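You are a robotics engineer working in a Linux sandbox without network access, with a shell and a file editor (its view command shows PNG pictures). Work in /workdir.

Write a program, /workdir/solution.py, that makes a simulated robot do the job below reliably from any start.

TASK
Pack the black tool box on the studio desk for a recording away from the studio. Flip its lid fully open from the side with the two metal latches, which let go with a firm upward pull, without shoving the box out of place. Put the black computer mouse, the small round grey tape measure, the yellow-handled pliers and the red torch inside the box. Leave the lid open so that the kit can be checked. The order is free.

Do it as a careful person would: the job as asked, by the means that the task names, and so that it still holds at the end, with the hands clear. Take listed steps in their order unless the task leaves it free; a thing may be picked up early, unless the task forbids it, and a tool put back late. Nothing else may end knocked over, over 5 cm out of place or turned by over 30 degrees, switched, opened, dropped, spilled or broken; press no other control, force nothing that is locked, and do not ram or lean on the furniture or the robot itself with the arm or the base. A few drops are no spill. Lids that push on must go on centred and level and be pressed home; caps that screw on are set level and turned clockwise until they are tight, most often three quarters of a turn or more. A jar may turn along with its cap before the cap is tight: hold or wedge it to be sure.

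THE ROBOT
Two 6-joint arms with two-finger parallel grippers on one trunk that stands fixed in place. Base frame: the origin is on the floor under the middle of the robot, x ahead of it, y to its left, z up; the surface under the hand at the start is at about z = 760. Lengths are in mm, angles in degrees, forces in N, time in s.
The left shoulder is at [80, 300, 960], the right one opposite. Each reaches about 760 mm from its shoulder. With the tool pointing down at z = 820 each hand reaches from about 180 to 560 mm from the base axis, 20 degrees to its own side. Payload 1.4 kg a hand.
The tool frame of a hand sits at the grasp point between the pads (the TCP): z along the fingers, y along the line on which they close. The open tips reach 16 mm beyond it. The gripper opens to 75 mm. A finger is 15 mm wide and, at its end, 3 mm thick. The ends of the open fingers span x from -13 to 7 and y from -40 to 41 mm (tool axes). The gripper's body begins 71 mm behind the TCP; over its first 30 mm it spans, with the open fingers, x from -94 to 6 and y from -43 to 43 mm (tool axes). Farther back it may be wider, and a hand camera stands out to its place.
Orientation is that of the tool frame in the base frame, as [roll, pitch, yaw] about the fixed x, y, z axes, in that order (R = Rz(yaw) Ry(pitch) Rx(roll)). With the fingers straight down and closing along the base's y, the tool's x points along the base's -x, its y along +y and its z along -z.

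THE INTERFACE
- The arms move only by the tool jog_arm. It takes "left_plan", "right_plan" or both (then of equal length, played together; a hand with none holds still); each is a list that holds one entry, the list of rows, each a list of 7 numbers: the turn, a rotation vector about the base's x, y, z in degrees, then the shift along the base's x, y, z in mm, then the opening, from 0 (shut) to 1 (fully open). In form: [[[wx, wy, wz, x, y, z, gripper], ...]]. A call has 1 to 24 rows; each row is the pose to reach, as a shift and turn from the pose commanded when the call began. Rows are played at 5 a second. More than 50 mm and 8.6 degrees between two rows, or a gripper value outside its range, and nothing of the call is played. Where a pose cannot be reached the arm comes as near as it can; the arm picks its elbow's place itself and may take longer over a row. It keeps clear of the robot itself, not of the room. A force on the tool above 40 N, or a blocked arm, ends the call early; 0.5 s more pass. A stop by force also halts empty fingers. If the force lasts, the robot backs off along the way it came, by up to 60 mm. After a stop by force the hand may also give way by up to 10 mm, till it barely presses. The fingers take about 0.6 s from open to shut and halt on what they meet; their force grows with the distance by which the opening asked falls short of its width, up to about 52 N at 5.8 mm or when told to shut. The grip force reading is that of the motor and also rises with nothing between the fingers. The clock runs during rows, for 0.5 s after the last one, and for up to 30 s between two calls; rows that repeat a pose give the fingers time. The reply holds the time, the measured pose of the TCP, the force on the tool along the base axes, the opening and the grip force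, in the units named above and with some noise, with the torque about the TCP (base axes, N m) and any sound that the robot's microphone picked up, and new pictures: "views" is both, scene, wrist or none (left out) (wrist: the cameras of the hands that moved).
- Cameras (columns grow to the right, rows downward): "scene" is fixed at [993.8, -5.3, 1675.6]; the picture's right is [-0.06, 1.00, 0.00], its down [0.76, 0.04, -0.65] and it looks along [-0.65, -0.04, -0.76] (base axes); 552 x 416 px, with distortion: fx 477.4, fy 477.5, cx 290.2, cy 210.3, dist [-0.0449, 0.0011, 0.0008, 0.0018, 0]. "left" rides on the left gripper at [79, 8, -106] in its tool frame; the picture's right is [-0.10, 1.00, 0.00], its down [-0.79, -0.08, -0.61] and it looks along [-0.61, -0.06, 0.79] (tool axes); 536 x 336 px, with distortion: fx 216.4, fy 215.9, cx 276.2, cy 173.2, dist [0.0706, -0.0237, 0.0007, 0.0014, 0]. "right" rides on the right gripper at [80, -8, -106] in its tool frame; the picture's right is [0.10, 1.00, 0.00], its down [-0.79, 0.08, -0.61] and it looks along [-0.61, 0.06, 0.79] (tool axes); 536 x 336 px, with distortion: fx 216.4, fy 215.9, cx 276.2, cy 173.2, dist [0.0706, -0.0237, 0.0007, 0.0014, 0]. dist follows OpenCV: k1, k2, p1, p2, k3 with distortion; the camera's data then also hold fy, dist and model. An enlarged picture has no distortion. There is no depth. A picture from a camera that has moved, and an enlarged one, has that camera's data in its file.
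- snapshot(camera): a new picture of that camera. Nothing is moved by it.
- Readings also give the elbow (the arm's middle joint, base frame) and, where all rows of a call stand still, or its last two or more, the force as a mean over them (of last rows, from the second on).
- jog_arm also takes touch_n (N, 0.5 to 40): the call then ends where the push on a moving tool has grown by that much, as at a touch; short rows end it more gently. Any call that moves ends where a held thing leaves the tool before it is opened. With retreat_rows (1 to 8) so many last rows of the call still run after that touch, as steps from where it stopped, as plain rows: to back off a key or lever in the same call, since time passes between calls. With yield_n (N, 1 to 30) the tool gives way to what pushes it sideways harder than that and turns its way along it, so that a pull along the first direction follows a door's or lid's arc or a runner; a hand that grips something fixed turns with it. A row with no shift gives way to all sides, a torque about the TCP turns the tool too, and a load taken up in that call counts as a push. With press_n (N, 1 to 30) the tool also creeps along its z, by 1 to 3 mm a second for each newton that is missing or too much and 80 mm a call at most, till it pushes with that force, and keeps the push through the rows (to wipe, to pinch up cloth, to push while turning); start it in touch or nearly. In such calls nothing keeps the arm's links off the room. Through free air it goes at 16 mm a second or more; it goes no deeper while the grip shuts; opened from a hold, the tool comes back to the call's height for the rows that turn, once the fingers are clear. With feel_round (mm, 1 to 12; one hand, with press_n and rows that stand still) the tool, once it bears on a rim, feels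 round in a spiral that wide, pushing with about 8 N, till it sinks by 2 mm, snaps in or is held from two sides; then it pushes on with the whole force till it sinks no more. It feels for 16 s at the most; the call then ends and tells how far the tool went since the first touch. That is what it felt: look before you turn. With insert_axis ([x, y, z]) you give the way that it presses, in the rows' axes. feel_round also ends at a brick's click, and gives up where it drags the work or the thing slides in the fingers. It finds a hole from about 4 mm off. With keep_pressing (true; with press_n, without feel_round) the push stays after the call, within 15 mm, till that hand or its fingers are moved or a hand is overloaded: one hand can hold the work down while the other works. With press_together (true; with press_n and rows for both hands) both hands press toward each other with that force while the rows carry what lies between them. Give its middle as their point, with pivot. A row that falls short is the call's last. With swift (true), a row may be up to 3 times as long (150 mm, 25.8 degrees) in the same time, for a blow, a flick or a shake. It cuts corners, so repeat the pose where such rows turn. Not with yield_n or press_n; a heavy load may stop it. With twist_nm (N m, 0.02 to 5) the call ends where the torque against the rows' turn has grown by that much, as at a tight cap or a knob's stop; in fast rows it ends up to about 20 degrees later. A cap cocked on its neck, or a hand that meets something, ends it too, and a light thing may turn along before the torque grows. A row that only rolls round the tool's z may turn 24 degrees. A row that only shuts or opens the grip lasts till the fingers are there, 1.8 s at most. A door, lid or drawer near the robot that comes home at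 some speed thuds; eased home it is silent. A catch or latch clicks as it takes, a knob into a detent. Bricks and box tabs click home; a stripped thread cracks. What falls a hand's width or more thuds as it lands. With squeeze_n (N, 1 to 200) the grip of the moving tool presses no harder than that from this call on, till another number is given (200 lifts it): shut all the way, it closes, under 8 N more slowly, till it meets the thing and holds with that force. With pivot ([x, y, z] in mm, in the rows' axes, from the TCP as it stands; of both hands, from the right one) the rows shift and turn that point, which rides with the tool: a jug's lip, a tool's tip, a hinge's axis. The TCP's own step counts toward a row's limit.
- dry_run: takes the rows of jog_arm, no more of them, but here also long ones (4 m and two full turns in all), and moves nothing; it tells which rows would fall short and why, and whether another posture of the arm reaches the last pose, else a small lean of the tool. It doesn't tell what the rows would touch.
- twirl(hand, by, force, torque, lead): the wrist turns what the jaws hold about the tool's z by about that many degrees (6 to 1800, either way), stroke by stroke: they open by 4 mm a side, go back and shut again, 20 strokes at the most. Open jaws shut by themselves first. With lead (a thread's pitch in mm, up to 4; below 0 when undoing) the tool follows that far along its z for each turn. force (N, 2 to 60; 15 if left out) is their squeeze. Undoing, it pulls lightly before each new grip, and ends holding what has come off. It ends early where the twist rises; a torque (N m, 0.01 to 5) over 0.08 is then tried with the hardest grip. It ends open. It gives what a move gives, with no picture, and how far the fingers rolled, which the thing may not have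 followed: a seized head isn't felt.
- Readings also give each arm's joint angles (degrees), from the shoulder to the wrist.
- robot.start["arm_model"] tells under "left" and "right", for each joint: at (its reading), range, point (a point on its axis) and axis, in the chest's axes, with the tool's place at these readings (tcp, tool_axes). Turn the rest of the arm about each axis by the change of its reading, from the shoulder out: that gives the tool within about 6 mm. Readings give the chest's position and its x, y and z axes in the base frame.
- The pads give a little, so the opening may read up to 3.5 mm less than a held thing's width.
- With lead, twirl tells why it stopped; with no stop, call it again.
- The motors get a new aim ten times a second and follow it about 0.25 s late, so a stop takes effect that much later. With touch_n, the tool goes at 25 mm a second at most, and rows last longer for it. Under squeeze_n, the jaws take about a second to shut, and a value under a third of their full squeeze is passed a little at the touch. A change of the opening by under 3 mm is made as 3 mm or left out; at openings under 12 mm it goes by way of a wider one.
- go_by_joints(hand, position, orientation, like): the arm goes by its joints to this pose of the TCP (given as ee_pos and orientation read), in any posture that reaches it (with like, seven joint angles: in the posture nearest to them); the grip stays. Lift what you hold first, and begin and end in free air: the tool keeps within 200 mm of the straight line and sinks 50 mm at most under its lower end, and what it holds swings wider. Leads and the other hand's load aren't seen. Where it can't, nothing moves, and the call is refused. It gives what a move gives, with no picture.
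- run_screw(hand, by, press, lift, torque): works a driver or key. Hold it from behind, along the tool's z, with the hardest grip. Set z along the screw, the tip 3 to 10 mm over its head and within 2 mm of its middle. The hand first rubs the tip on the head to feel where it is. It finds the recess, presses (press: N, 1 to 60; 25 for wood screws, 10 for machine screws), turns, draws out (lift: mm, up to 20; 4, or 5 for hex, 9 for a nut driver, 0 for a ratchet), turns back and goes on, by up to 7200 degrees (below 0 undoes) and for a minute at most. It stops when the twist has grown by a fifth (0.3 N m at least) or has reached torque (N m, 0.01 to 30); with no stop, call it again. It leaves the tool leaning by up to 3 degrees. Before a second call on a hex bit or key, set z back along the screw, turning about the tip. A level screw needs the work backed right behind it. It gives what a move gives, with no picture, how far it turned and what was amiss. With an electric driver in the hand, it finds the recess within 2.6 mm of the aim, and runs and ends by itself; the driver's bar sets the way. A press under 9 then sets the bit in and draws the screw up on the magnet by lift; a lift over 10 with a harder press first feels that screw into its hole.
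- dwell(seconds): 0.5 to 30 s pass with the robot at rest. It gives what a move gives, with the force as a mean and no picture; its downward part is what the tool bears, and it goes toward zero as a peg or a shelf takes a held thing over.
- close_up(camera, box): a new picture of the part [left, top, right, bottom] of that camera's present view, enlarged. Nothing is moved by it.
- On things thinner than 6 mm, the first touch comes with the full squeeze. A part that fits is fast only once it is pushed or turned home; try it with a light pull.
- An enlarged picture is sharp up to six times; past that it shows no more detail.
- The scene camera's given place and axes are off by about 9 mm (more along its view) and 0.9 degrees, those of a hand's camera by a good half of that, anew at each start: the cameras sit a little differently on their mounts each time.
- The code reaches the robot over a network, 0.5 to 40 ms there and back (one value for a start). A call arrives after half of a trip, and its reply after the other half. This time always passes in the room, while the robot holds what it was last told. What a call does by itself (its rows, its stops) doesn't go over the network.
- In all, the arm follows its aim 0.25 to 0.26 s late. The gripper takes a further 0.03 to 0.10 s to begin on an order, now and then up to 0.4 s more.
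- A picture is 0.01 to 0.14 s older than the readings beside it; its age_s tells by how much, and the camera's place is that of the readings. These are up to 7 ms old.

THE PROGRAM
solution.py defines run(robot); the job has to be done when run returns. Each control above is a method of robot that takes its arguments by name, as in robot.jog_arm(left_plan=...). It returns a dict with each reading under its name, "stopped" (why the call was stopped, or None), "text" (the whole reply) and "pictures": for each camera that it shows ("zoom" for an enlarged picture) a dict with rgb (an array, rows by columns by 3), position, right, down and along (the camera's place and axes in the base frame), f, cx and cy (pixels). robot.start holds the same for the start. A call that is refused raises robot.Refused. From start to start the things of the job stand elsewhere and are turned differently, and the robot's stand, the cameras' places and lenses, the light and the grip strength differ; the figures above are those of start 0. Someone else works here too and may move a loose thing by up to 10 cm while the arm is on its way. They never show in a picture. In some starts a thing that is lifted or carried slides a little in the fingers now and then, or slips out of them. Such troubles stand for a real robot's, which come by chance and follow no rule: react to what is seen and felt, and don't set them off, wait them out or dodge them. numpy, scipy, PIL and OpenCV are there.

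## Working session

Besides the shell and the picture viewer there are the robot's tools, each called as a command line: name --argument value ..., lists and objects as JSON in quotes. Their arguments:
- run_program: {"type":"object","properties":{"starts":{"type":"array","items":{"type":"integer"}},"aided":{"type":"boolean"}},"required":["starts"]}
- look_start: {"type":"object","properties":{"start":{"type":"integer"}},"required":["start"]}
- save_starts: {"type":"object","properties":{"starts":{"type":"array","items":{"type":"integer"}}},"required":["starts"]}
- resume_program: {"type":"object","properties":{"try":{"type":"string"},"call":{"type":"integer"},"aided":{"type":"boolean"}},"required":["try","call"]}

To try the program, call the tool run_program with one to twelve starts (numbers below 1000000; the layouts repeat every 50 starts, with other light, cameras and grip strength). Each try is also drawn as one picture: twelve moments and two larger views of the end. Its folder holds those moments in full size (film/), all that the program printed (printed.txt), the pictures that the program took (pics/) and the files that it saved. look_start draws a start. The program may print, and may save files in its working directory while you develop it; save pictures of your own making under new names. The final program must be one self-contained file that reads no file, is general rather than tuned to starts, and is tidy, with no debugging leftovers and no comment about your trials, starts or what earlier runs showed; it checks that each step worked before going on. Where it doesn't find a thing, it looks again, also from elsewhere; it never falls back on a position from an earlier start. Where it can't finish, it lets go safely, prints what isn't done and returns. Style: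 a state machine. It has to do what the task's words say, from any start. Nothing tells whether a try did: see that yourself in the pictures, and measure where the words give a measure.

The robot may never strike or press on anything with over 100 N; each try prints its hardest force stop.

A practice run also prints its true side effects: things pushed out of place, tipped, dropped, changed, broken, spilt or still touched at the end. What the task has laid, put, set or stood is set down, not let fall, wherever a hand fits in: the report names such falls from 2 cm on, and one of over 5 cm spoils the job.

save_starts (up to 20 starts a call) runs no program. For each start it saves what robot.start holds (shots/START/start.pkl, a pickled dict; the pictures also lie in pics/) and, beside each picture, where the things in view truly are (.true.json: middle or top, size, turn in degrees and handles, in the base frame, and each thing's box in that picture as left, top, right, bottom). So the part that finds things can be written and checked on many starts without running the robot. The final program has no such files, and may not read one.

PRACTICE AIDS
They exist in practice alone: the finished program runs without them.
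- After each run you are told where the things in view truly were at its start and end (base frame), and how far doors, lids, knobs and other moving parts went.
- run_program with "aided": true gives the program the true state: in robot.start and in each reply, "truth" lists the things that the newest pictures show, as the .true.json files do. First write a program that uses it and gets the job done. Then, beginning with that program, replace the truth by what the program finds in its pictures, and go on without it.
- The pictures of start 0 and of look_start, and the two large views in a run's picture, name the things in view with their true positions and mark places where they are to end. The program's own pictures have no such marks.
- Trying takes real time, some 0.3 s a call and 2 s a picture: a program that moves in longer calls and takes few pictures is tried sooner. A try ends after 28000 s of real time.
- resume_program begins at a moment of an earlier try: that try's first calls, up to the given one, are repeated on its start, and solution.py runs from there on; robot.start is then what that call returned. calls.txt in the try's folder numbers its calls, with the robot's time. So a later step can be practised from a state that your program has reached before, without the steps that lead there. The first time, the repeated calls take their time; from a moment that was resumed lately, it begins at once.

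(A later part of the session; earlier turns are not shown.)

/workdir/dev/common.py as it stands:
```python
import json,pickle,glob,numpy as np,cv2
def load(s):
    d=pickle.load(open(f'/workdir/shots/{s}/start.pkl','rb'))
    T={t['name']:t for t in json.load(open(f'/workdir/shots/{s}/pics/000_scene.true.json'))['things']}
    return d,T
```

View /workdir/view/m0.png

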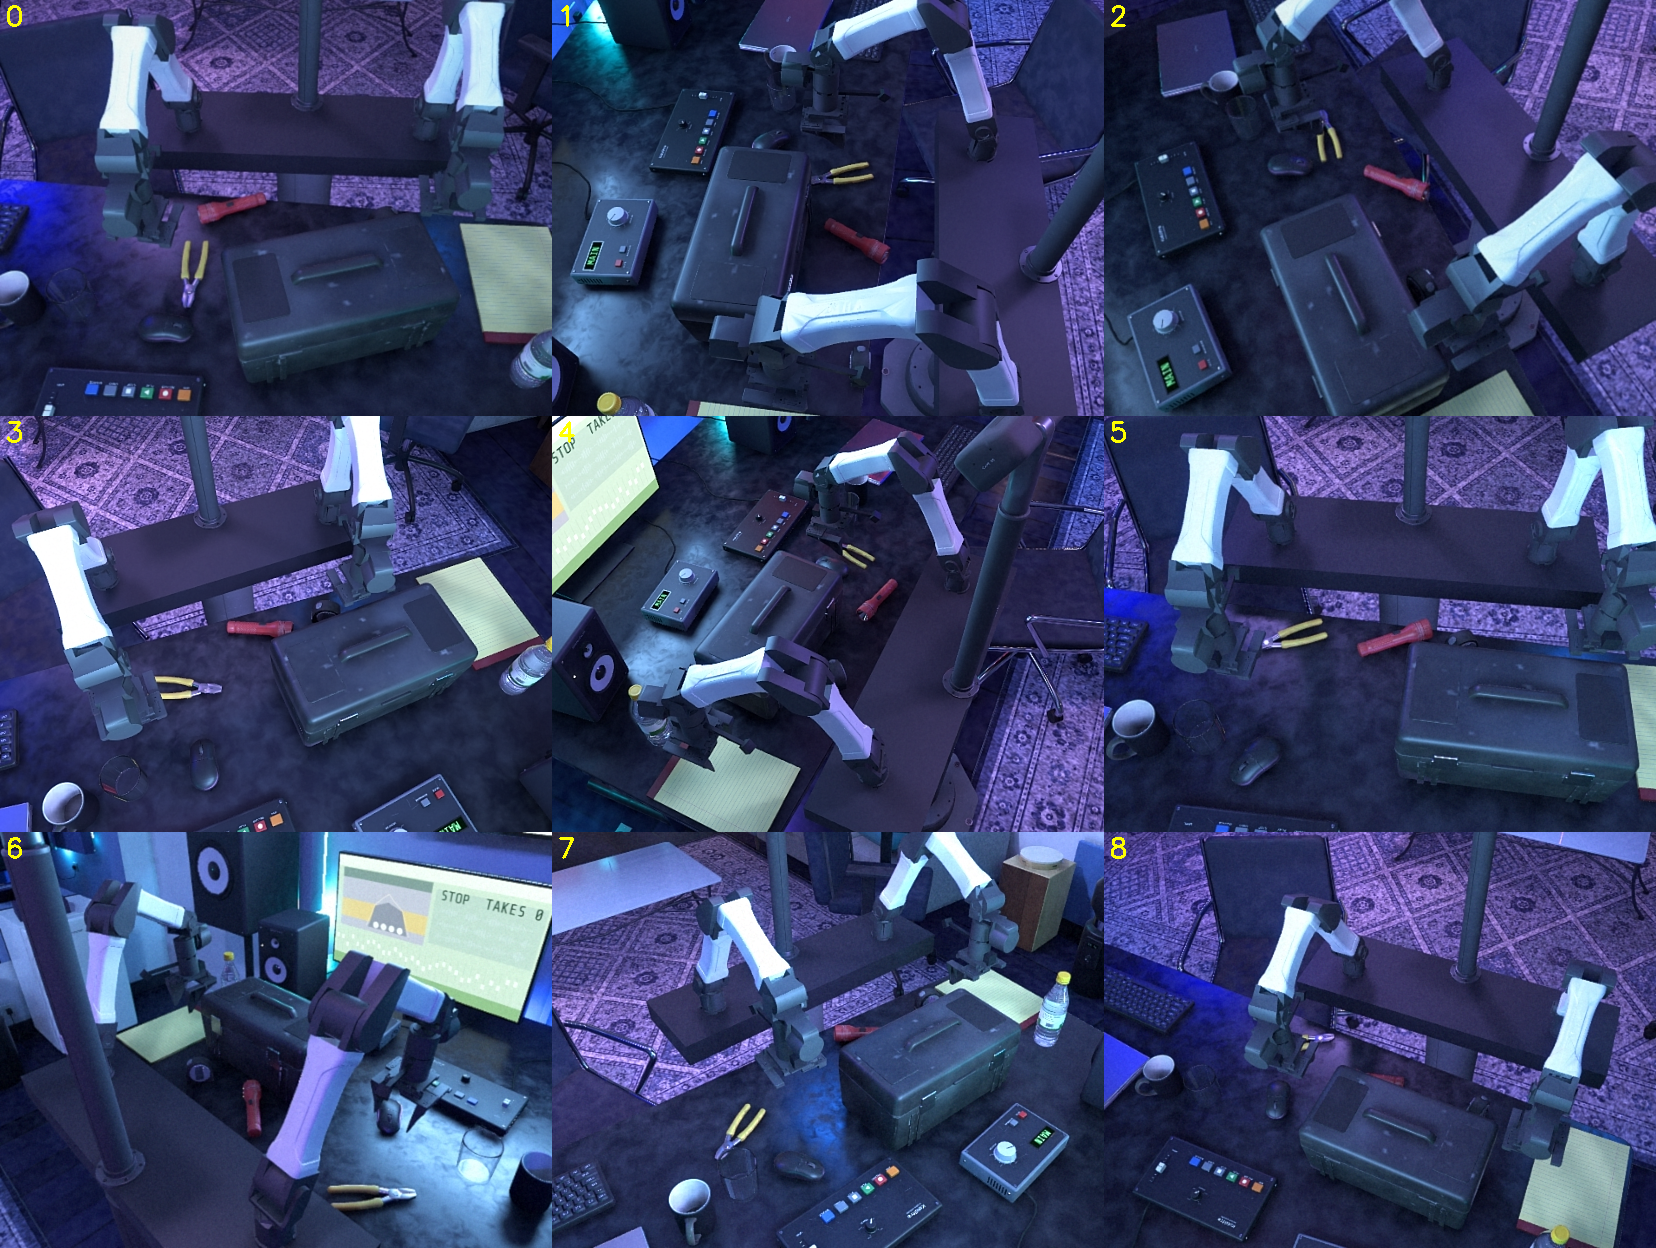

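View /workdir/view/m18.png

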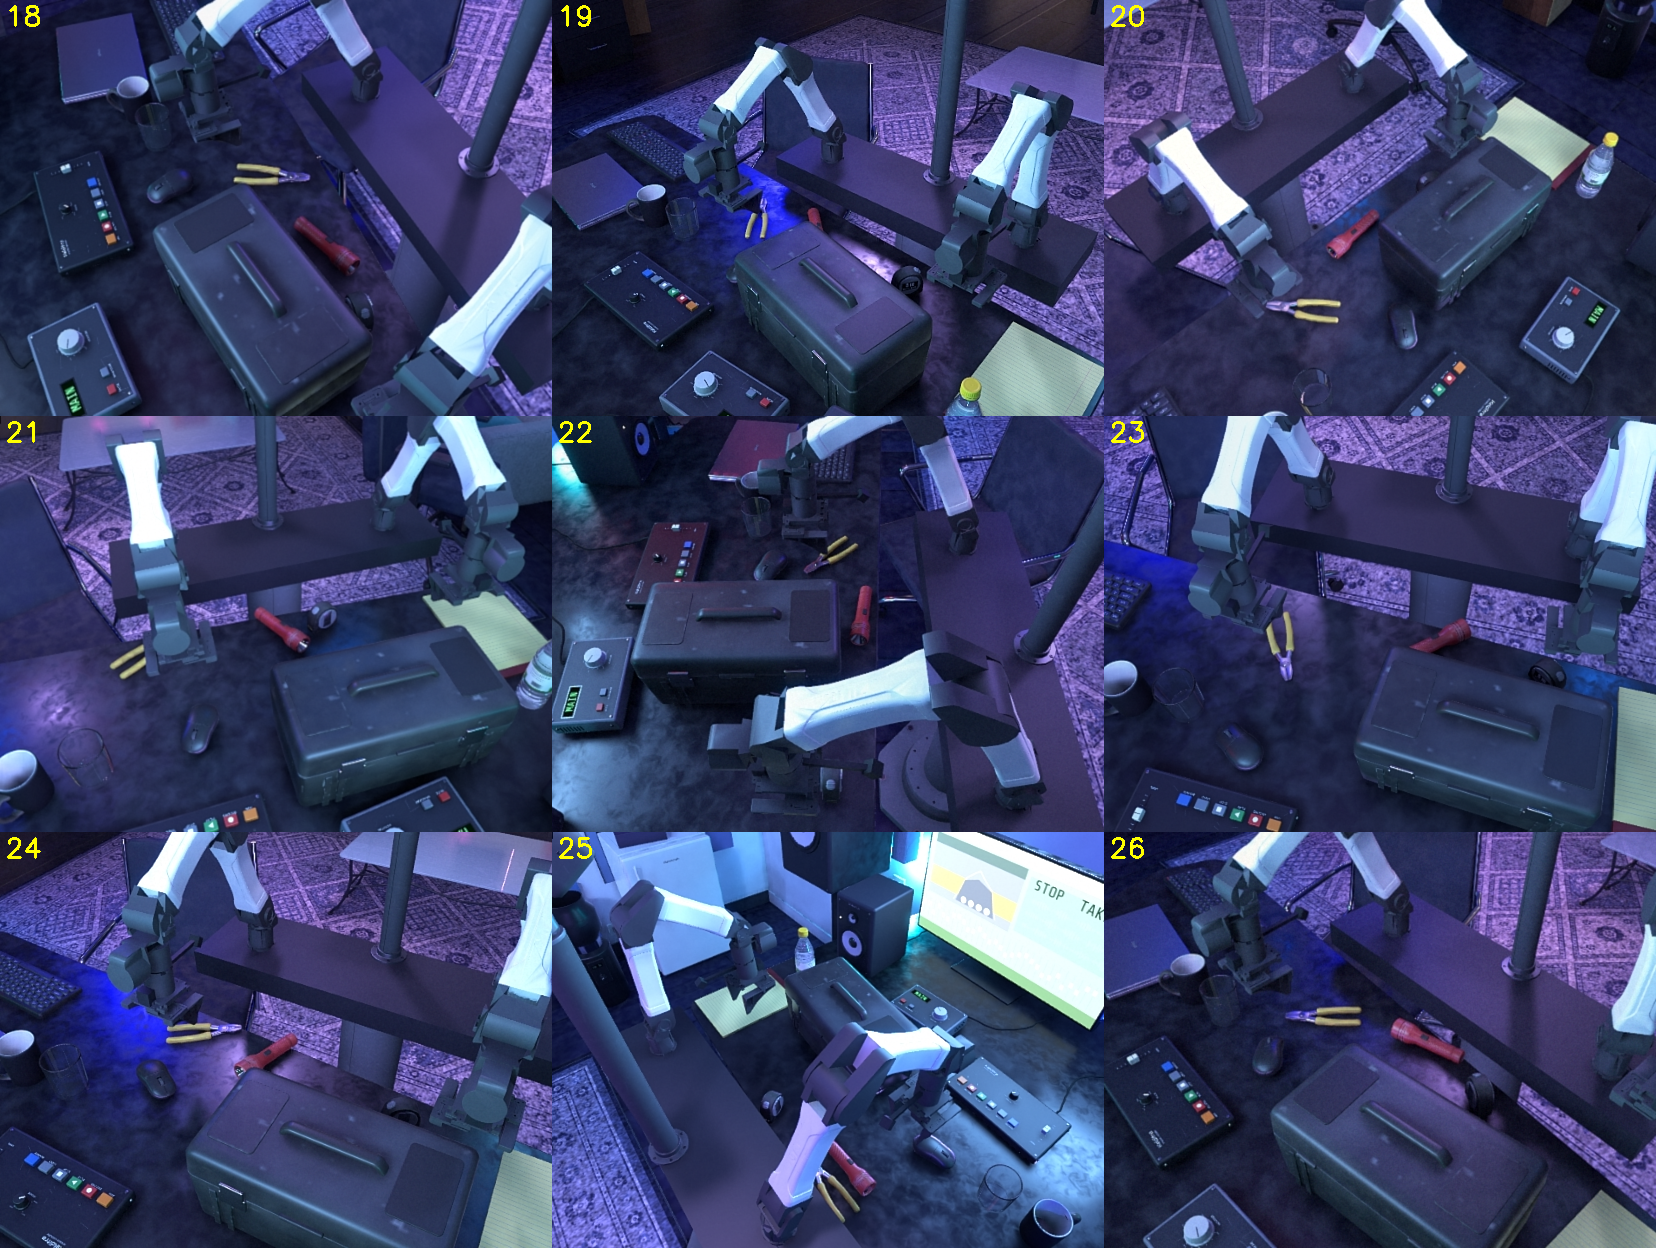

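```bash
cd /workdir/dev; python3 -c "
from common import *
for s in range(50):
    d,T=load(s)
    p=d['pictures']['scene']
    A={}
    for c in ['scene','left','right']:
        for t in json.load(open(f'/workdir/shots/{s}/pics/000_{c}.true.json'))['things']: A[t['name']]=t
    l=A['tool box']
    print(s,p['position'],round(p['f']),p['rgb'].shape,d['pictures']['left']['f'],d['pictures']['left']['rgb'].shape,A.get('tumbler',{}).get('centre'),A.get('water bottle',{}).get('centre'),l['centre'],l['yaw'])
names=set()
for s in range(50):
    for c in ['scene','left','right']:
        for t in json.load(open(f'/workdir/shots/{s}/pics/000_{c}.true.json'))['things']: names.add((t['name'],tuple(t.get('size',[]))))
print(sorted(names))
"

```

```text
0 [ 993.8   -5.3 1675.6] 477 (416, 552, 3) 216.4 (336, 536, 3) [540.0, -460.0, 806.0] [640.0, 440.0, 866.0] [535.0, 66.0, 821.0] -74.0
1 [ 311.7  540.8 1767.1] 504 (416, 552, 3) 216.4 (336, 536, 3) [590.0, -510.0, 806.0] [690.0, 390.0, 866.0] [560.0, 10.0, 821.0] -90.0
2 [ 570.3  509.3 1725.3] 484 (416, 552, 3) 216.4 (336, 536, 3) [540.0, -460.0, 806.0] [640.0, 440.0, 866.0] [507.0, 162.0, 821.0] -91.0
3 [ 838.4 -140.  1765.4] 450 (416, 552, 3) 216.4 (336, 536, 3) [540.0, -360.0, 806.0] None [498.0, 205.0, 821.0] 92.0
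4 [ -86.7  771.8 2025.1] 560 (416, 552, 3) 216.4 (336, 536, 3) [490.0, -510.0, 806.0] [590.0, 390.0, 866.0] [446.0, 45.0, 821.0] -93.0
5 [ 956.6   46.4 1759.5] 550 (416, 552, 3) 216.4 (336, 536, 3) [540.0, -360.0, 806.0] [640.0, 540.0, 866.0] [487.0, 219.0, 821.0] 88.0
6 [-222.4 -593.5 1491. ] 434 (416, 552, 3) 216.4 (336, 536, 3) [490.0, -460.0, 806.0] [590.0, 440.0, 866.0] [485.0, 133.0, 821.0] -91.0
7 [1207.3 -763.6 1759.1] 560 (416, 552, 3) 216.4 (336, 536, 3) [540.0, -510.0, 806.0] [640.0, 390.0, 866.0] [574.0, -3.0, 821.0] 89.0
8 [1072.4  228.8 2005.7] 560 (416, 552, 3) 216.4 (336, 536, 3) [540.0, -510.0, 806.0] [640.0, 390.0, 866.0] [526.0, 21.0, 821.0] -92.0
9 [ 493.3  474.7 1749.6] 488 (416, 552, 3) 216.4 (336, 536, 3) [540.0, -460.0, 806.0] [640.0, 440.0, 866.0] [571.0, 130.0, 821.0] -85.0
10 [ 894.3  428.4 1621.8] 560 (416, 552, 3) 216.4 (336, 536, 3) [590.0, -460.0, 806.0] [690.0, 440.0, 866.0] [643.0, 82.0, 821.0] 99.0
11 [-719.8 -927.6 1983.4] 560 (416, 552, 3) 216.4 (336, 536, 3) [490.0, -510.0, 806.0] [590.0, 390.0, 866.0] [450.0, 67.0, 821.0] -101.0
12 [ 944.2  278.2 1688.6] 560 (416, 552, 3) 216.4 (336, 536, 3) [490.0, -460.0, 806.0] [590.0, 440.0, 866.0] [521.0, 64.0, 821.0] -78.0
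13 [ 999.3  391.9 1562.1] 560 (416, 552, 3) 216.4 (336, 536, 3) [590.0, -460.0, 806.0] None [596.0, 89.0, 821.0] 84.0
14 [ 657.8  446.3 1802.4] 560 (416, 552, 3) 216.4 (336, 536, 3) [590.0, -510.0, 806.0] [690.0, 390.0, 866.0] [582.0, 35.0, 821.0] -92.0
15 [1016.4  694.2 1767.9] 560 (416, 552, 3) 216.4 (336, 536, 3) [540.0, -410.0, 806.0] None [550.0, 112.0, 821.0] 82.0
16 [-646.5 -754.3 2162.7] 560 (416, 552, 3) 216.4 (336, 536, 3) [540.0, -460.0, 806.0] [640.0, 440.0, 866.0] [522.0, 53.0, 821.0] -93.0
17 [ 365.1 -834.4 1948.4] 533 (416, 552, 3) 216.4 (336, 536, 3) [540.0, -460.0, 806.0] [640.0, 440.0, 866.0] [596.0, 125.0, 821.0] -85.0
18 [ 654.8  557.9 1768.8] 560 (416, 552, 3) 216.4 (336, 536, 3) [540.0, -460.0, 806.0] [640.0, 440.0, 866.0] [511.0, 96.0, 821.0] -81.0
19 [1126.6  621.2 1705.9] 560 (416, 552, 3) 216.4 (336, 536, 3) [490.0, -460.0, 806.0] [590.0, 440.0, 866.0] [532.0, 90.0, 821.0] 79.0
20 [ 994.9 -501.6 1979.5] 560 (416, 552, 3) 216.4 (336, 536, 3) [640.0, -360.0, 806.0] [740.0, 540.0, 866.0] [598.0, 170.0, 821.0] 88.0
21 [1061.4 -295.1 1599. ] 477 (416, 552, 3) 216.4 (336, 536, 3) [540.0, -510.0, 806.0] [640.0, 390.0, 866.0] [630.0, 37.0, 821.0] 88.0
22 [ 346.   560.4 1675.3] 473 (416, 552, 3) 216.4 (336, 536, 3) [590.0, -460.0, 806.0] [690.0, 440.0, 866.0] [560.0, -16.0, 821.0] -179.0
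23 [ 966.8  111.9 1794.9] 560 (416, 552, 3) 216.4 (336, 536, 3) [590.0, -410.0, 806.0] None [555.0, 164.0, 821.0] 87.0
24 [1029.4  275.6 1566.3] 522 (416, 552, 3) 216.4 (336, 536, 3) [590.0, -460.0, 806.0] [690.0, 440.0, 866.0] [599.0, 129.0, 821.0] 90.0
25 [  -6.9 -589.7 1691.5] 416 (416, 552, 3) 216.4 (336, 536, 3) [490.0, -510.0, 806.0] [590.0, 390.0, 866.0] [519.0, 65.0, 821.0] -95.0
26 [ 813.1  550.1 1639.5] 560 (416, 552, 3) 216.4 (336, 536, 3) [490.0, -410.0, 806.0] None [488.0, 196.0, 821.0] -81.0
27 [1100.4 -474.1 1890.2] 560 (416, 552, 3) 216.4 (336, 536, 3) [540.0, -410.0, 806.0] None [553.0, 143.0, 821.0] -103.0
28 [1003.3 -135.4 1728. ] 469 (416, 552, 3) 216.4 (336, 536, 3) [590.0, -460.0, 806.0] [690.0, 440.0, 866.0] [648.0, 78.0, 821.0] 80.0
29 [ 167.6  538.3 1661.7] 475 (416, 552, 3) 216.4 (336, 536, 3) [540.0, -510.0, 806.0] [640.0, 390.0, 866.0] [564.0, 72.0, 821.0] -92.0
30 [-397.8  837.  2147.9] 560 (416, 552, 3) 216.4 (336, 536, 3) [540.0, -460.0, 806.0] [640.0, 440.0, 866.0] [532.0, 49.0, 821.0] 3.0
31 [ -59.6  667.3 2031.5] 560 (416, 552, 3) 216.4 (336, 536, 3) [540.0, -460.0, 806.0] [640.0, 440.0, 866.0] [537.0, 126.0, 821.0] -90.0
32 [ 888.5 -108.5 1726.1] 507 (416, 552, 3) 216.4 (336, 536, 3) [490.0, -460.0, 806.0] [590.0, 440.0, 866.0] [559.0, 54.0, 821.0] 89.0
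33 [ 802.1  310.1 1771.4] 538 (416, 552, 3) 216.4 (336, 536, 3) [540.0, -360.0, 806.0] None [501.0, 179.0, 821.0] 97.0
34 [ 827.3 -285.7 1759.7] 423 (416, 552, 3) 216.4 (336, 536, 3) [540.0, -410.0, 806.0] None [546.0, 180.0, 821.0] 94.0
35 [ 926.6  116.9 1706. ] 494 (416, 552, 3) 216.4 (336, 536, 3) [540.0, -460.0, 806.0] [640.0, 440.0, 866.0] [630.0, 76.0, 821.0] -87.0
36 [ 294.1 1160.2 2116.3] 560 (416, 552, 3) 216.4 (336, 536, 3) [490.0, -460.0, 806.0] [590.0, 440.0, 866.0] [575.0, 55.0, 821.0] -90.0
37 [1185.5  469.9 1926.6] 560 (416, 552, 3) 216.4 (336, 536, 3) [540.0, -460.0, 806.0] [640.0, 440.0, 866.0] [540.0, 105.0, 821.0] 115.0
38 [ 835.2  477.9 1646.8] 560 (416, 552, 3) 216.4 (336, 536, 3) [590.0, -410.0, 806.0] None [547.0, 138.0, 821.0] 89.0
39 [1015.6   11.4 1659.4] 473 (416, 552, 3) 216.4 (336, 536, 3) [540.0, -460.0, 806.0] [640.0, 440.0, 866.0] [630.0, 84.0, 821.0] 87.0
40 [ 889.7 -260.9 1753.2] 461 (416, 552, 3) 216.4 (336, 536, 3) [540.0, -460.0, 806.0] [640.0, 440.0, 866.0] [510.0, 60.0, 821.0] -90.0
41 [1014.7  781.2 1833.2] 560 (416, 552, 3) 216.4 (336, 536, 3) [540.0, -460.0, 806.0] None [558.0, 133.0, 821.0] 120.0
42 [ 968.  -498.1 1475.8] 413 (416, 552, 3) 216.4 (336, 536, 3) [590.0, -410.0, 806.0] [690.0, 490.0, 866.0] [560.0, 172.0, 821.0] 82.0
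43 [-151.9 -564.2 1585.4] 402 (416, 552, 3) 216.4 (336, 536, 3) [490.0, -410.0, 806.0] [590.0, 490.0, 866.0] [460.0, 110.0, 821.0] -90.0
44 [ 906.2 -293.4 1704.7] 473 (416, 552, 3) 216.4 (336, 536, 3) [490.0, -510.0, 806.0] [590.0, 390.0, 866.0] [480.0, 91.0, 821.0] -3.0
45 [ 722.7  461.6 1635.9] 560 (416, 552, 3) 216.4 (336, 536, 3) [540.0, -460.0, 806.0] [640.0, 440.0, 866.0] [510.0, 60.0, 821.0] -90.0
46 [ 925.4   91.9 1707.8] 515 (416, 552, 3) 216.4 (336, 536, 3) [540.0, -360.0, 806.0] None [530.0, 210.0, 821.0] 103.0
47 [-250.7 -538.9 1445.2] 420 (416, 552, 3) 216.4 (336, 536, 3) [540.0, -460.0, 806.0] [640.0, 440.0, 866.0] [510.0, 60.0, 821.0] -90.0
48 [ 983.3  -95.1 1688.2] 470 (416, 552, 3) 216.4 (336, 536, 3) [540.0, -460.0, 806.0] [640.0, 440.0, 866.0] [556.0, 101.0, 821.0] 65.0
49 [ 808.8  509.9 1550.5] 560 (416, 552, 3) 216.4 (336, 536, 3) [490.0, -460.0, 806.0] [590.0, 440.0, 866.0] [569.0, 96.0, 821.0] 97.0
[('computer mouse', (63.0, 112.0, 38.0)), ('controller arm key', ()), ('controller bounce key', ()), ('controller level fader', ()), ('controller play key', ()), ('controller record key', ()), ('controller stop key', ()), ('controller undo key', ()), ('lid', (32.0, 32.0, 13.0)), ('mug', (116.0, 78.0, 95.0)), ('notepad', (210.0, 297.0, 8.0)), ('pliers', (173.0, 40.0, 16.0)), ('tape measure', (72.0, 32.0, 67.0)), ('tool box', (400.0, 208.0, 123.0)), ('tool box lid', ()), ('torch', (167.0, 44.0, 44.0)), ('transport controller', (300.0, 160.0, 30.0)), ('tumbler', (80.0, 78.0, 92.0)), ('water bottle', (64.0, 64.0, 213.0))]
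```

```bash
cd /workdir; cat > solution.py <<'E'
import numpy as np, pickle
def proj(p,X):
    d=np.array(X,float)-p['position']
    z=d@p['along']
    return np.array([p['cx']+p['f']*(d@p['right'])/z,p['cy']+p['f']*(d@p['down'])/z])
def run(robot):
    s=robot.start
    T={t['name']:t for t in s['truth']} if isinstance(s['truth'],list) else s['truth']
    print(s['truth'])
    p=s['pictures']['scene']
    out=[]
    for n,h in [('tool box',140),('computer mouse',46),('tape measure',46),('pliers',50),('torch',50)]:
        if n not in T: continue
        u=proj(p,T[n]['centre'])
        b=[max(0,u[0]-h),max(0,u[1]-h*.75),min(552,u[0]+h),min(416,u[1]+h*.75)]
        r=robot.close_up(camera='scene',box=[int(x) for x in b])
        print(r['text'],{k:{a:(b if a!='rgb' else b.shape) for a,b in v.items()} for k,v in r['pictures'].items()})
    u=proj(p,T['tool box lid']['handles'][0])
    for dx in (-60,60):
        h=55
        b=[max(0,u[0]+dx-h),max(0,u[1]-h*.75),min(552,u[0]+dx+h),min(416,u[1]+h*.75)]
        r=robot.close_up(camera='scene',box=[int(x) for x in b])
    print(dir(robot))
E
```

```text
(no output)
```

run_program --starts '[21]' --aided true

```text
start 21: the program ran to its end; ended at 0 s after 7 calls; force stops 0; side effects: none; picture: runs/005_start21/film.png
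truly, at the start (base frame, mm): tool box lid middle [631.0, 37.0, 927.0], turned to -0.0 degrees (shut 0.0, open 105.0); computer mouse middle [509.0, -301.0, 779.0], turned -119.0 degrees; tool box middle [630.0, 37.0, 821.0], turned 88.0 degrees; tape measure middle [296.0, 39.0, 793.0], turned -74.0 degrees; pliers middle [269.0, -377.0, 768.0], turned 119.0 degrees; torch middle [291.0, -67.0, 782.0], turned 24.0 degrees; notepad middle [430.0, 430.0, 764.0], turned -90.0 degrees; water bottle middle [640.0, 390.0, 866.0], turned -90.0 degrees; tumbler middle [540.0, -510.0, 806.0], turned -90.0 degrees; lid middle [640.0, 390.0, 970.0], turned -90.0 degrees; controller record key middle [720.0, -284.0, 794.0], slid to -0.0 (shut 0.0, open 3.0); controller play key middle [720.0, -318.0, 794.0], slid to -0.0 (shut 0.0, open 3.0); controller arm key middle [720.0, -250.0, 794.0], slid to -0.0 (shut 0.0, open 3.0); controller stop key middle [720.0, -352.0, 794.0], slid to -0.0 (shut 0.0, open 3.0); controller undo key middle [720.0, -386.0, 794.0], slid to -0.0 (shut 0.0, open 3.0); controller bounce key middle [720.0, -420.0, 794.0], slid to -0.0 (shut 0.0, open 3.0)
truly, at the end (base frame, mm): tool box lid middle [631.0, 37.0, 927.0], turned to -0.0 degrees (shut 0.0, open 105.0); computer mouse middle [509.0, -301.0, 779.0], turned -119.0 degrees; tool box middle [630.0, 37.0, 821.0], turned 88.0 degrees; tape measure middle [296.0, 39.0, 793.0], turned -74.0 degrees; pliers middle [269.0, -377.0, 768.0], turned 119.0 degrees; torch middle [291.0, -67.0, 782.0], turned 24.0 degrees; notepad middle [430.0, 430.0, 764.0], turned -90.0 degrees; water bottle middle [640.0, 390.0, 866.0], turned -90.0 degrees; tumbler middle [540.0, -510.0, 806.0], turned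 -90.0 degrees; lid middle [640.0, 390.0, 970.0], turned -90.0 degrees; controller record key middle [720.0, -284.0, 794.0], slid to -0.0 (shut 0.0, open 3.0); controller play key middle [720.0, -318.0, 794.0], slid to -0.0 (shut 0.0, open 3.0); controller arm key middle [720.0, -250.0, 794.0], slid to -0.0 (shut 0.0, open 3.0); controller stop key middle [720.0, -352.0, 794.0], slid to -0.0 (shut 0.0, open 3.0); controller undo key middle [720.0, -386.0, 794.0], slid to -0.0 (shut 0.0, open 3.0); controller bounce key middle [720.0, -420.0, 794.0], slid to -0.0 (shut 0.0, open 3.0)
truly, parts that move: tool box lid turns from 0 (shut) to 105 (open) degrees: -0 at the start, -0 to -0 on the way, -0 at the end; controller record key slides from 0 (shut) to 3 (open) mm: -0 at the start, -0 to -0 on the way, -0 at the end; controller play key slides from 0 (shut) to 3 (open) mm: -0 at the start, -0 to -0 on the way, -0 at the end; controller arm key slides from 0 (shut) to 3 (open) mm: -0 at the start, -0 to -0 on the way, -0 at the end; controller stop key slides from 0 (shut) to 3 (open) mm: -0 at the start, -0 to -0 on the way, -0 at the end; controller undo key slides from 0 (shut) to 3 (open) mm: -0 at the start, -0 to -0 on the way, -0 at the end; controller bounce key slides from 0 (shut) to 3 (open) mm: -0 at the start, -0 to -0 on the way, -0 at the end
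handles': [[720.0, -352.0, 798.0]], 'moves': 'slides', 'axis': [0.0, 0.0, -1.0], 'now': -0.0, 'shut_open': [0.0, 3.0]}, {'name': 'controller undo key', 'centre': [720.0, -386.0, 794.0], 'handles': [[720.0, -386.0, 798.0]], 'moves': 'slides', 'axis': [0.0, 0.0, -1.0], 'now': -0.0, 'shut_open': [0.0, 3.0]}, {'name': 'controller bounce key', 'centre': [720.0, -420.0, 794.0], 'handles': [[720.0, -420.0, 798.0]], 'moves': 'slides', 'axis': [0.0, 0.0, -1.0], 'now': -0.0, 'shut_open': [0.0, 3.0]}]
1.94 times; it has an f, cx and cy of its own {'zoom': {'position': array([1061.4, -295.1, 1599. ]), 'right': array([0.2926, 0.9562, 0.    ]), 'down': array([ 0.6775, -0.2073, -0.7057]), 'along': array([-0.6748,  0.2065, -0.7085]), 'f': 926.3, 'cx': 78.9, 'cy': 15.8, 'age_s': 0.022, 'rgb': (417, 552, 3)}}
5.93 times; it has an f, cx and cy of its own {'zoom': {'position': array([1061.4, -295.1, 1599. ]), 'right': array([0.2926, 0.9562, 0.    ]), 'down': array([ 0.6775, -0.2073, -0.7057]), 'along': array([-0.6748,  0.2065, -0.7085]), 'f': 2831.6, 'cx': 779.1, 'cy': -401.1, 'age_s': 0.039, 'rgb': (417, 552, 3)}}
6.00 times; it has an f, cx and cy of its own {'zoom': {'position': array([1061.4, -295.1, 1599. ]), 'right': array([0.2926, 0.9562, 0.    ]), 'down': array([ 0.6775, -0.2073, -0.7057]), 'along': array([-0.6748,  0.2065, -0.7085]), 'f': 2861.0, 'cx': 43.2, 'cy': 261.5, 'age_s': 0.022, 'rgb': (417, 552, 3)}}
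5.44 times; it has an f, cx and cy of its own {'zoom': {'position': array([1061.4, -295.1, 1599. ]), 'right': array([0.2926, 0.9562, 0.    ]), 'down': array([ 0.6775, -0.2073, -0.7057]), 'along': array([-0.6748,  0.2065, -0.7085]), 'f': 2593.8, 'cx': 1010.8, 'cy': 54.1, 'age_s': 0.029, 'rgb': (417, 552, 3)}}
5.52 times; it has an f, cx and cy of its own {'zoom': {'position': array([1061.4, -295.1, 1599. ]), 'right': array([0.2926, 0.9562, 0.    ]), 'down': array([ 0.6775, -0.2073, -0.7057]), 'along': array([-0.6748,  0.2065, -0.7085]), 'f': 2632.2, 'cx': 293.6, 'cy': 196.2, 'age_s': 0.045, 'rgb': (417, 552, 3)}}
['Refused', '__class__', '__delattr__', '__dict__', '__dir__', '__doc__', '__eq__', '__firstlineno__', '__format__', '__ge__', '__getattr__', '__getattribute__', '__getstate__', '__gt__', '__hash__', '__init__', '__init_subclass__', '__le__', '__lt__', '__module__', '__ne__', '__new__', '__reduce__', '__reduce_ex__', '__repr__', '__setattr__', '__sizeof__', '__static_attributes__', '__str__', '__subclasshook__', '__weakref__', '_answer', '_n', 'start']
```

```bash
cd /workdir; ls runs/005_start21 runs/005_start21/pics; cat runs/005_start21/calls.txt; cat > dev/mont.py <<'E'
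import sys,cv2,numpy as np,os
def mont(files,out,cols=3,gamma=0.6,scale=1.0,label=True):
    ims=[]
    for f in files:
        i=cv2.imread(f) if isinstance(f,str) else f
        i=(255*(i/255.)**gamma).astype(np.uint8)
        if scale!=1: i=cv2.resize(i,None,fx=scale,fy=scale,interpolation=cv2.INTER_AREA if scale<1 else cv2.INTER_CUBIC)
        if isinstance(f,str) and label: cv2.putText(i,os.path.basename(f)[:-4],(3,14),0,0.5,(0,255,255),1)
        ims.append(i)
    h=max(i.shape[0] for i in ims); w=max(i.shape[1] for i in ims)
    rows=(len(ims)+cols-1)//cols
    M=np.zeros((rows*h,cols*w,3),np.uint8)
    for k,i in enumerate(ims): M[k//cols*h:k//cols*h+i.shape[0],k%cols*w:k%cols*w+i.shape[1]]=i
    cv2.imwrite(out,M)
if __name__=='__main__':
    import argparse
    a=argparse.ArgumentParser(); a.add_argument('f',nargs='+'); a.add_argument('-c',type=int,default=3); a.add_argument('-g',type=float,default=.6); a.add_argument('-s',type=float,default=1); a.add_argument('-o',default='/workdir/view/v.png')
    a=a.parse_args(); mont(a.f,a.o,a.c,a.g,a.s)
E
python3 dev/mont.py $(ls runs/005_start21/pics/*zoom*.png | grep -v 005_) -c 3
```

```text
runs/005_start21:
calls.txt
film
film.png
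pics
printed.txt
solution.py

runs/005_start21/pics:
000_left.json
000_left.png
000_right.json
000_right.png
000_scene.json
000_scene.png
001_zoom.json
001_zoom.png
002_zoom.json
002_zoom.png
003_zoom.json
003_zoom.png
004_zoom.json
004_zoom.png
005_zoom.json
005_zoom.png
006_zoom.json
006_zoom.png
007_zoom.json
007_zoom.png
1 0.0 s close_up
2 0.1 s close_up
3 0.1 s close_up
4 0.2 s close_up
5 0.2 s close_up
6 0.3 s close_up
7 0.3 s close_upusage: mont.py [-h] [-c C] [-g G] [-s S] [-o O] f [f ...]
mont.py: error: the following arguments are required: f
```

View /workdir/view/v.png

```text
The path /workdir/view/v.png does not exist. Please provide a valid path.
```

```bash
cd /workdir; python3 dev/mont.py runs/005_start21/pics/00[123467]_zoom.png -c 3
```

```text
(no output)
```

View /workdir/view/v.png

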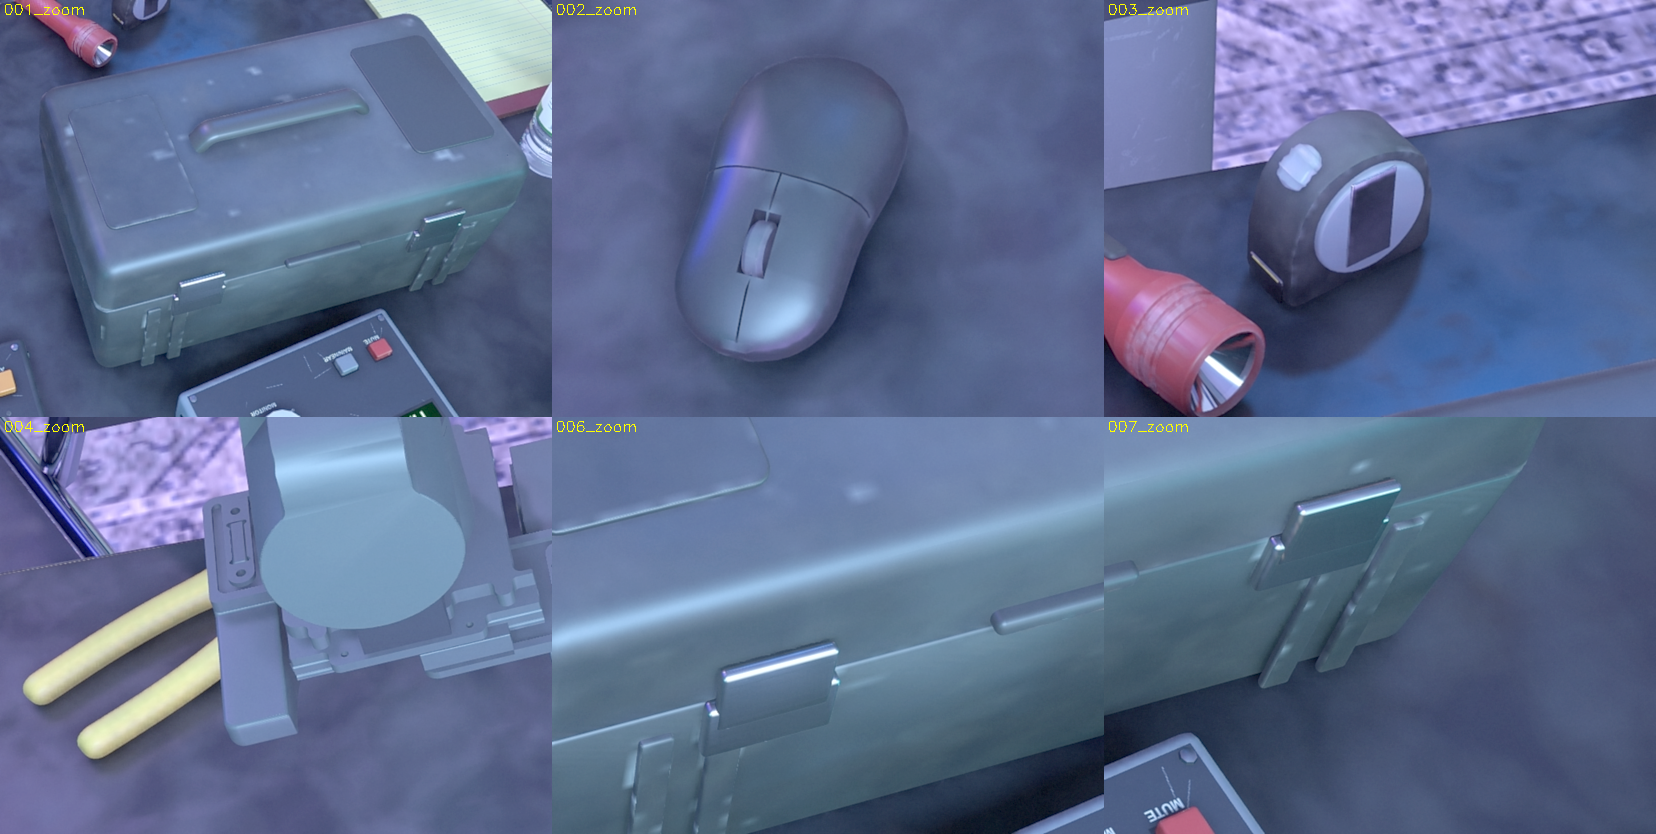

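```bash
cd /workdir; which gcc g++ cc clang; lscpu | grep -E "Model name|Flags" | cut -c1-400; cat > dev/kin.py <<'E'
import numpy as np
from scipy.spatial.transform import Rotation as Rot
def rotm(a,deg):
    return Rot.from_rotvec(np.asarray(a,float)*np.radians(deg)).as_matrix()
class Model:
    def __init__(s,start,side):
        m=start['arm_model'][side]; idx=[0,1,3,4,5,6]
        s.at=np.array(m['at'])[idx]; s.rng=np.array(m['range'])[idx]
        c=np.array(start['chest position'])
        s.pt=np.array(m['point'])[idx]+c; s.ax=np.array(m['axis'])[idx]; s.ax/=np.linalg.norm(s.ax,axis=1)[:,None]
        s.tcp=np.array(m['tcp'])+c; s.R=np.array(m['tool_axes']).T
    def fk(s,q):
        R=np.eye(3); t=np.zeros(3); P=[];A=[]
        for i in range(6):
            p=R@s.pt[i]+t; a=R@s.ax[i]; P.append(p);A.append(a)
            Q=rotm(a,q[i]-s.at[i]); R=Q@R; t=Q@(t-p)+p
        return R@s.tcp+t,R@s.R,np.array(P),np.array(A)
E
cd dev; python3 -c "
from common import *; from kin import *
np.set_printoptions(precision=3,suppress=True)
for st in [0,26,4]:
  d,T=load(st)
  for side in ['left','right']:
    m=Model(d,side)
    p,R,P,A=m.fk([0,0,90,0,90,0])
    print(side,p,'\n',R.T.ravel(),'\n',P.round(1).tolist(),'\n',A.round(3).tolist())
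"
```

```text
left [ 565.32   299.983 1239.995] 
 [-0.  0. -1. -0.  1.  0.  1. -0.  0.] 
 [[60.0, 300.0, 919.1], [80.0, 300.0, 960.0], [80.0, 300.0, 1224.0], [325.0, 300.0, 1284.0], [399.0, 300.0, 1323.5], [434.3, 300.0, 1284.0]] 
 [[0.0, 0.0, -1.0], [0.0, 1.0, 0.0], [0.0, 1.0, 0.0], [0.0, 1.0, -0.0], [0.0, -0.0, 1.0], [-1.0, 0.0, -0.0]]
right [ 565.308 -300.029 1240.025] 
 [ 0.  0. -1. -0.  1. -0.  1.  0.  0.] 
 [[60.0, -300.0, 919.1], [80.0, -299.9, 960.0], [80.0, -300.0, 1224.0], [325.0, -300.0, 1284.0], [399.1, -300.0, 1323.5], [434.3, -300.0, 1284.1]] 
 [[0.0, 0.0, 1.0], [0.0, 1.0, 0.0], [0.0, 1.0, -0.0], [0.0, 1.0, -0.0], [0.0, -0.0, -1.0], [1.0, 0.0, 0.0]]
left [ 565.247  300.062 1239.933] 
 [-0.  0. -1. -0.  1.  0.  1.  0. -0.] 
 [[59.9, 300.0, 919.1], [79.9, 300.0, 960.0], [79.9, 299.9, 1224.0], [324.9, 300.0, 1284.0], [399.0, 300.0, 1323.5], [434.2, 300.0, 1283.9]] 
 [[0.0, 0.0, -1.0], [-0.0, 1.0, 0.0], [-0.0, 1.0, -0.0], [-0.0, 1.0, -0.0], [0.0, 0.0, 1.0], [-1.0, -0.0, 0.0]]
right [ 565.171 -300.019 1240.053] 
 [ 0.  0. -1. -0.  1. -0.  1.  0.  0.] 
 [[59.9, -300.0, 919.1], [79.9, -300.0, 960.0], [79.9, -300.0, 1223.9], [324.9, -300.0, 1284.0], [398.9, -300.1, 1323.5], [434.2, -300.1, 1284.0]] 
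 [[0.0, 0.0, 1.0], [0.0, 1.0, 0.0], [0.0, 1.0, -0.0], [0.0, 1.0, -0.0], [0.0, -0.0, -1.0], [1.0, 0.0, 0.0]]
left [ 565.322  299.969 1240.072] 
 [ 0.  0. -1.  0.  1.  0.  1. -0.  0.] 
 [[60.0, 300.0, 919.1], [80.0, 299.9, 960.0], [80.0, 300.0, 1224.0], [325.0, 300.0, 1284.0], [399.0, 300.0, 1323.6], [434.3, 299.9, 1284.0]] 
 [[0.0, 0.0, -1.0], [0.0, 1.0, 0.0], [0.0, 1.0, 0.0], [0.0, 1.0, 0.0], [-0.0, 0.0, 1.0], [-1.0, 0.0, -0.0]]
right [ 565.339 -299.953 1240.014] 
 [ 0. -0. -1.  0.  1. -0.  1. -0. -0.] 
 [[60.0, -300.0, 919.1], [80.0, -300.0, 960.0], [80.0, -299.9, 1224.0], [325.0, -300.0, 1284.0], [399.0, -300.0, 1323.5], [434.3, -299.9, 1284.0]] 
 [[0.0, 0.0, 1.0], [-0.0, 1.0, 0.0], [-0.0, 1.0, 0.0], [-0.0, 1.0, 0.0], [-0.0, -0.0, -1.0], [1.0, -0.0, -0.0]]which: no gcc in (/usr/local/sbin:/usr/local/bin:/usr/sbin:/usr/bin:/sbin:/bin)
which: no g++ in (/usr/local/sbin:/usr/local/bin:/usr/sbin:/usr/bin:/sbin:/bin)
which: no cc in (/usr/local/sbin:/usr/local/bin:/usr/sbin:/usr/bin:/sbin:/bin)
which: no clang in (/usr/local/sbin:/usr/local/bin:/usr/sbin:/usr/bin:/sbin:/bin)
bash: lscpu: command not found
```

```bash
cd /workdir; cat > dev/lib0.py <<'E'
import numpy as np, cv2, pickle
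from scipy.spatial.transform import Rotation as Rot
np.set_printoptions(precision=1,suppress=True,linewidth=200)
SIDE={'left':1.0,'right':-1.0}
LO=np.array([-148,-88,2,-88,-88,-118.]); HI=np.array([148,118,175,88,88,118.])
UP,FORE,FOREA=264.,np.hypot(245,60),np.arctan2(60,245)
def unit(v):
    v=np.asarray(v,float); return v/np.linalg.norm(v,axis=-1,keepdims=True)
def rot(axis,deg): return Rot.from_rotvec(unit(axis)*np.radians(deg)).as_matrix()
def ik(side,p,R):
    """q = base yaw, shoulder, elbow, wrist pitch, wrist yaw, roll; None when out of reach"""
    x,z=R[:,0],R[:,2]
    w=p-166.3*z-44*x-np.array([60,300*SIDE[side],960.])
    a=np.arctan2(w[1],w[0]); e=np.array([np.cos(a),np.sin(a),0]); n=np.array([-e[1],e[0],0])
    b=np.arcsin(np.clip(z@n,-1,1)); th=np.arctan2(z@e,z[2])%(2*np.pi)
    r=w@e-74*np.sin(th)-20; h=w[2]-74*np.cos(th)
    c=(r*r+h*h-UP**2-FORE**2)/(2*UP*FORE)
    if abs(c)>1: return None
    el=np.arccos(c); sh=np.arctan2(r,h)-np.arctan2(FORE*np.sin(el),UP+FORE*c)
    el+=FOREA
    x0=np.cos(th)*e-np.sin(th)*np.array([0,0,1.]); y0=np.cross(z,x0)
    return np.degrees([a,sh,el,th-sh-el,b,np.arctan2(x@y0,x@x0)])
def fk(side,q):
    a,sh,el,wp,b,ro=np.radians(q)
    e=np.array([np.cos(a),np.sin(a),0]); n=np.array([-e[1],e[0],0]); k=np.array([0,0,1.])
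    d=lambda t: np.sin(t)*e+np.cos(t)*k
    s=np.array([60,300*SIDE[side],960.])+20*e; E=s+UP*d(sh); W=E+FORE*d(sh+el-FOREA); th=sh+el+wp
    w=W+74*d(th); z=np.cos(b)*d(th)+np.sin(b)*n; x0=d(th+np.pi/2); y0=np.cross(z,x0)
    x=np.cos(ro)*x0+np.sin(ro)*y0
    return w+166.3*z+44*x,np.c_[x,np.cross(z,x),z],np.array([s,E,W,w])
def ok(q,m=2): return q is not None and np.all(q>LO+m) and np.all(q<HI-m)
def frame(z,y):
    z=unit(z); y=unit(np.asarray(y,float)-z*(z@y)); return np.c_[np.cross(y,z),y,z]
def down(yaw=0,tilt=0,lean=0):
    """fingers down, camera toward the robot at yaw 0; tilt>0 points the fingers away from the camera side"""
    return rot([0,0,1],yaw)@rot([0,1,0],-tilt)@rot([1,0,0],lean)@np.diag([-1,1,-1.])
def proj(p,X):
    d=np.array(X,float)-p['position']; z=d@p['along']
    return np.stack([p['cx']+p['f']*(d@p['right'])/z,p['cy']+p['f']*(d@p['down'])/z],-1)
class Bot:
    def __init__(s,robot):
        s.r=robot; s.last=robot.start; s.grip={k:1.0 for k in SIDE}; s.log=[]
    def pose(s,side):
        return np.array(s.last[side+'_ee_pos'],float),Rot.from_euler('xyz',s.last[side+'_orientation'],degrees=True).as_matrix()
    def call(s,name,**kw):
        r=getattr(s.r,name)(**kw)
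        if 'left_ee_pos' in r: s.last=r
        s.log.append((name,kw,dict(r))); return r
    def play(s,side,poses,grip=None,**kw):
        if grip is not None: s.grip[side]=grip
        p0,R0=s.pose(side)
        for i in range(0,len(poses),24):
            rows=[[*Rot.from_matrix(R@R0.T).as_rotvec(degrees=True),*(p-p0),s.grip[side]] for p,R in poses[i:i+24]]
            r=s.call('jog_arm',**{side+'_plan':[np.round(rows,3).tolist()]},**kw)
            if r['stopped']: print('STOP',r['stopped']); break
            p0,R0=poses[i:i+24][-1]
        return r
    def line(s,side,p,R=None,step=40,astep=7,**kw):
        p0,R0=s.pose(side); p=np.array(p,float); R=R0 if R is None else R
        w=Rot.from_matrix(R@R0.T).as_rotvec()
        n=int(max(np.linalg.norm(p-p0)/step,np.degrees(np.linalg.norm(w))/astep))+1
        return s.play(side,[(p0+(p-p0)*t,Rot.from_rotvec(w*t).as_matrix()@R0) for t in np.arange(1,n+1)/n],**kw)
    def joint(s,side,p,R,**kw):
        q0=ik(side,*s.pose(side)); q1=ik(side,np.array(p,float),R); assert ok(q1,0),(q1,p)
        for n in range(1,200):
            P=[fk(side,q0+(q1-q0)*t)[:2] for t in np.arange(0,n+1)/n]
            if all(np.linalg.norm(a[0]-b[0])<45 and np.degrees(Rot.from_matrix(a[1]@b[1].T).magnitude())<8 for a,b in zip(P,P[1:])): break
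        return s.play(side,P[1:],**kw)
    def show(s,side,tag=''):
        r=s.last; print(tag,side,'t',r['t'],r[side+'_ee_pos'],r[side+'_orientation'],'F',r[side+'_force'],'w',r[side+'_gripper_width'],r[side+'_grasp_force'])
    def zoom(s,cam,pic,X,h):
        u=proj(pic,X); H,W=pic['rgb'].shape[:2]; v=h*H/W
        u=[np.clip(u[0],h,W-h),np.clip(u[1],v,H-v)]
        return s.call('close_up',camera=cam,box=[int(u[0]-h),int(u[1]-v),int(u[0]+h),int(u[1]+v)])
    def save(s): pickle.dump((dict(s.r.start),s.log),open('log.pkl','wb'))
def truth(r): return {t['name']:t for t in r.get('truth',[])}
E
cd dev; python3 -c "
from common import *; from kin import *; from lib0 import *
d,T=load(0)
for side in SIDE:
    m=Model(d,side)
    for k in range(3):
        q=np.array([0,20,90,30,90,0])+np.random.uniform(-40,40,6)
        p,R,P,A=m.fk(q); u,_,vt=np.linalg.svd(R); R=u@vt
        qq=ik(side,p,R); print(q,qq,fk(side,qq)[0]-p)
"
cd ..; cat dev/lib0.py > solution.py; cat >> solution.py <<'E'
def run(robot):
    b=Bot(robot); T=truth(robot.start); sc=robot.start['pictures']['scene']
    try:
        b.line('right',[398,-300,1000]); b.show('right'); print(b.last['text'])
        for yaw in (0,90,-90):
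            b.joint('right',[400,-250,950],down(yaw)); b.show('right')
            b.zoom('scene',sc,b.pose('right')[0]+[0,0,80],110)
        b.joint('right',[400,-250,1030],down(20,0),views='wrist'); b.show('right')
        b.joint('right',[400,-200,1100],down(20,10),views='wrist'); b.show('right')
        b.joint('right',[450,-120,1050],down(40,0),views='wrist'); b.show('right')
        b.joint('right',[480,-30,1020],down(60,0),views='wrist'); b.show('right')
        b.joint('right',[480,0,1020],down(0,10),views='wrist'); b.show('right')
        b.call('close_up',camera='right',box=[0,0,536,336])
        print(b.last['text'])
    finally: b.save()
E
```

```text
[  5.4 -14.1 112.3  29.4  50.7  21.7] [ -5.4 -14.1 112.3  29.4 -39.2 -21.7] [-0.  0.  0.]
[ -4.5  29.7  63.3  48.1  52.8 -33.7] [  4.5  29.7  63.3  48.  -37.2  33.7] [0. 0. 0.]
[ 33.9  23.   70.4   0.9 110.   25.7] [-33.9  23.   70.4   0.9  19.9 -25.7] [ 0.  0. -0.]
[  8.2  44.8 101.2  32.9  99.5  35. ] [  8.2  44.8 101.2  32.9  -9.5  35. ] [0. 0. 0.]
[ 12.8  53.3  66.6  65.5  50.9 -37.2] [ 12.8  53.3  66.6  65.5  39.1 -37.3] [0. 0. 0.]
[-21.  -10.   55.   39.5 118.3   6.4] [-21.  -10.   55.   39.5 -28.3   6.5] [ 0.  0. -0.]
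```

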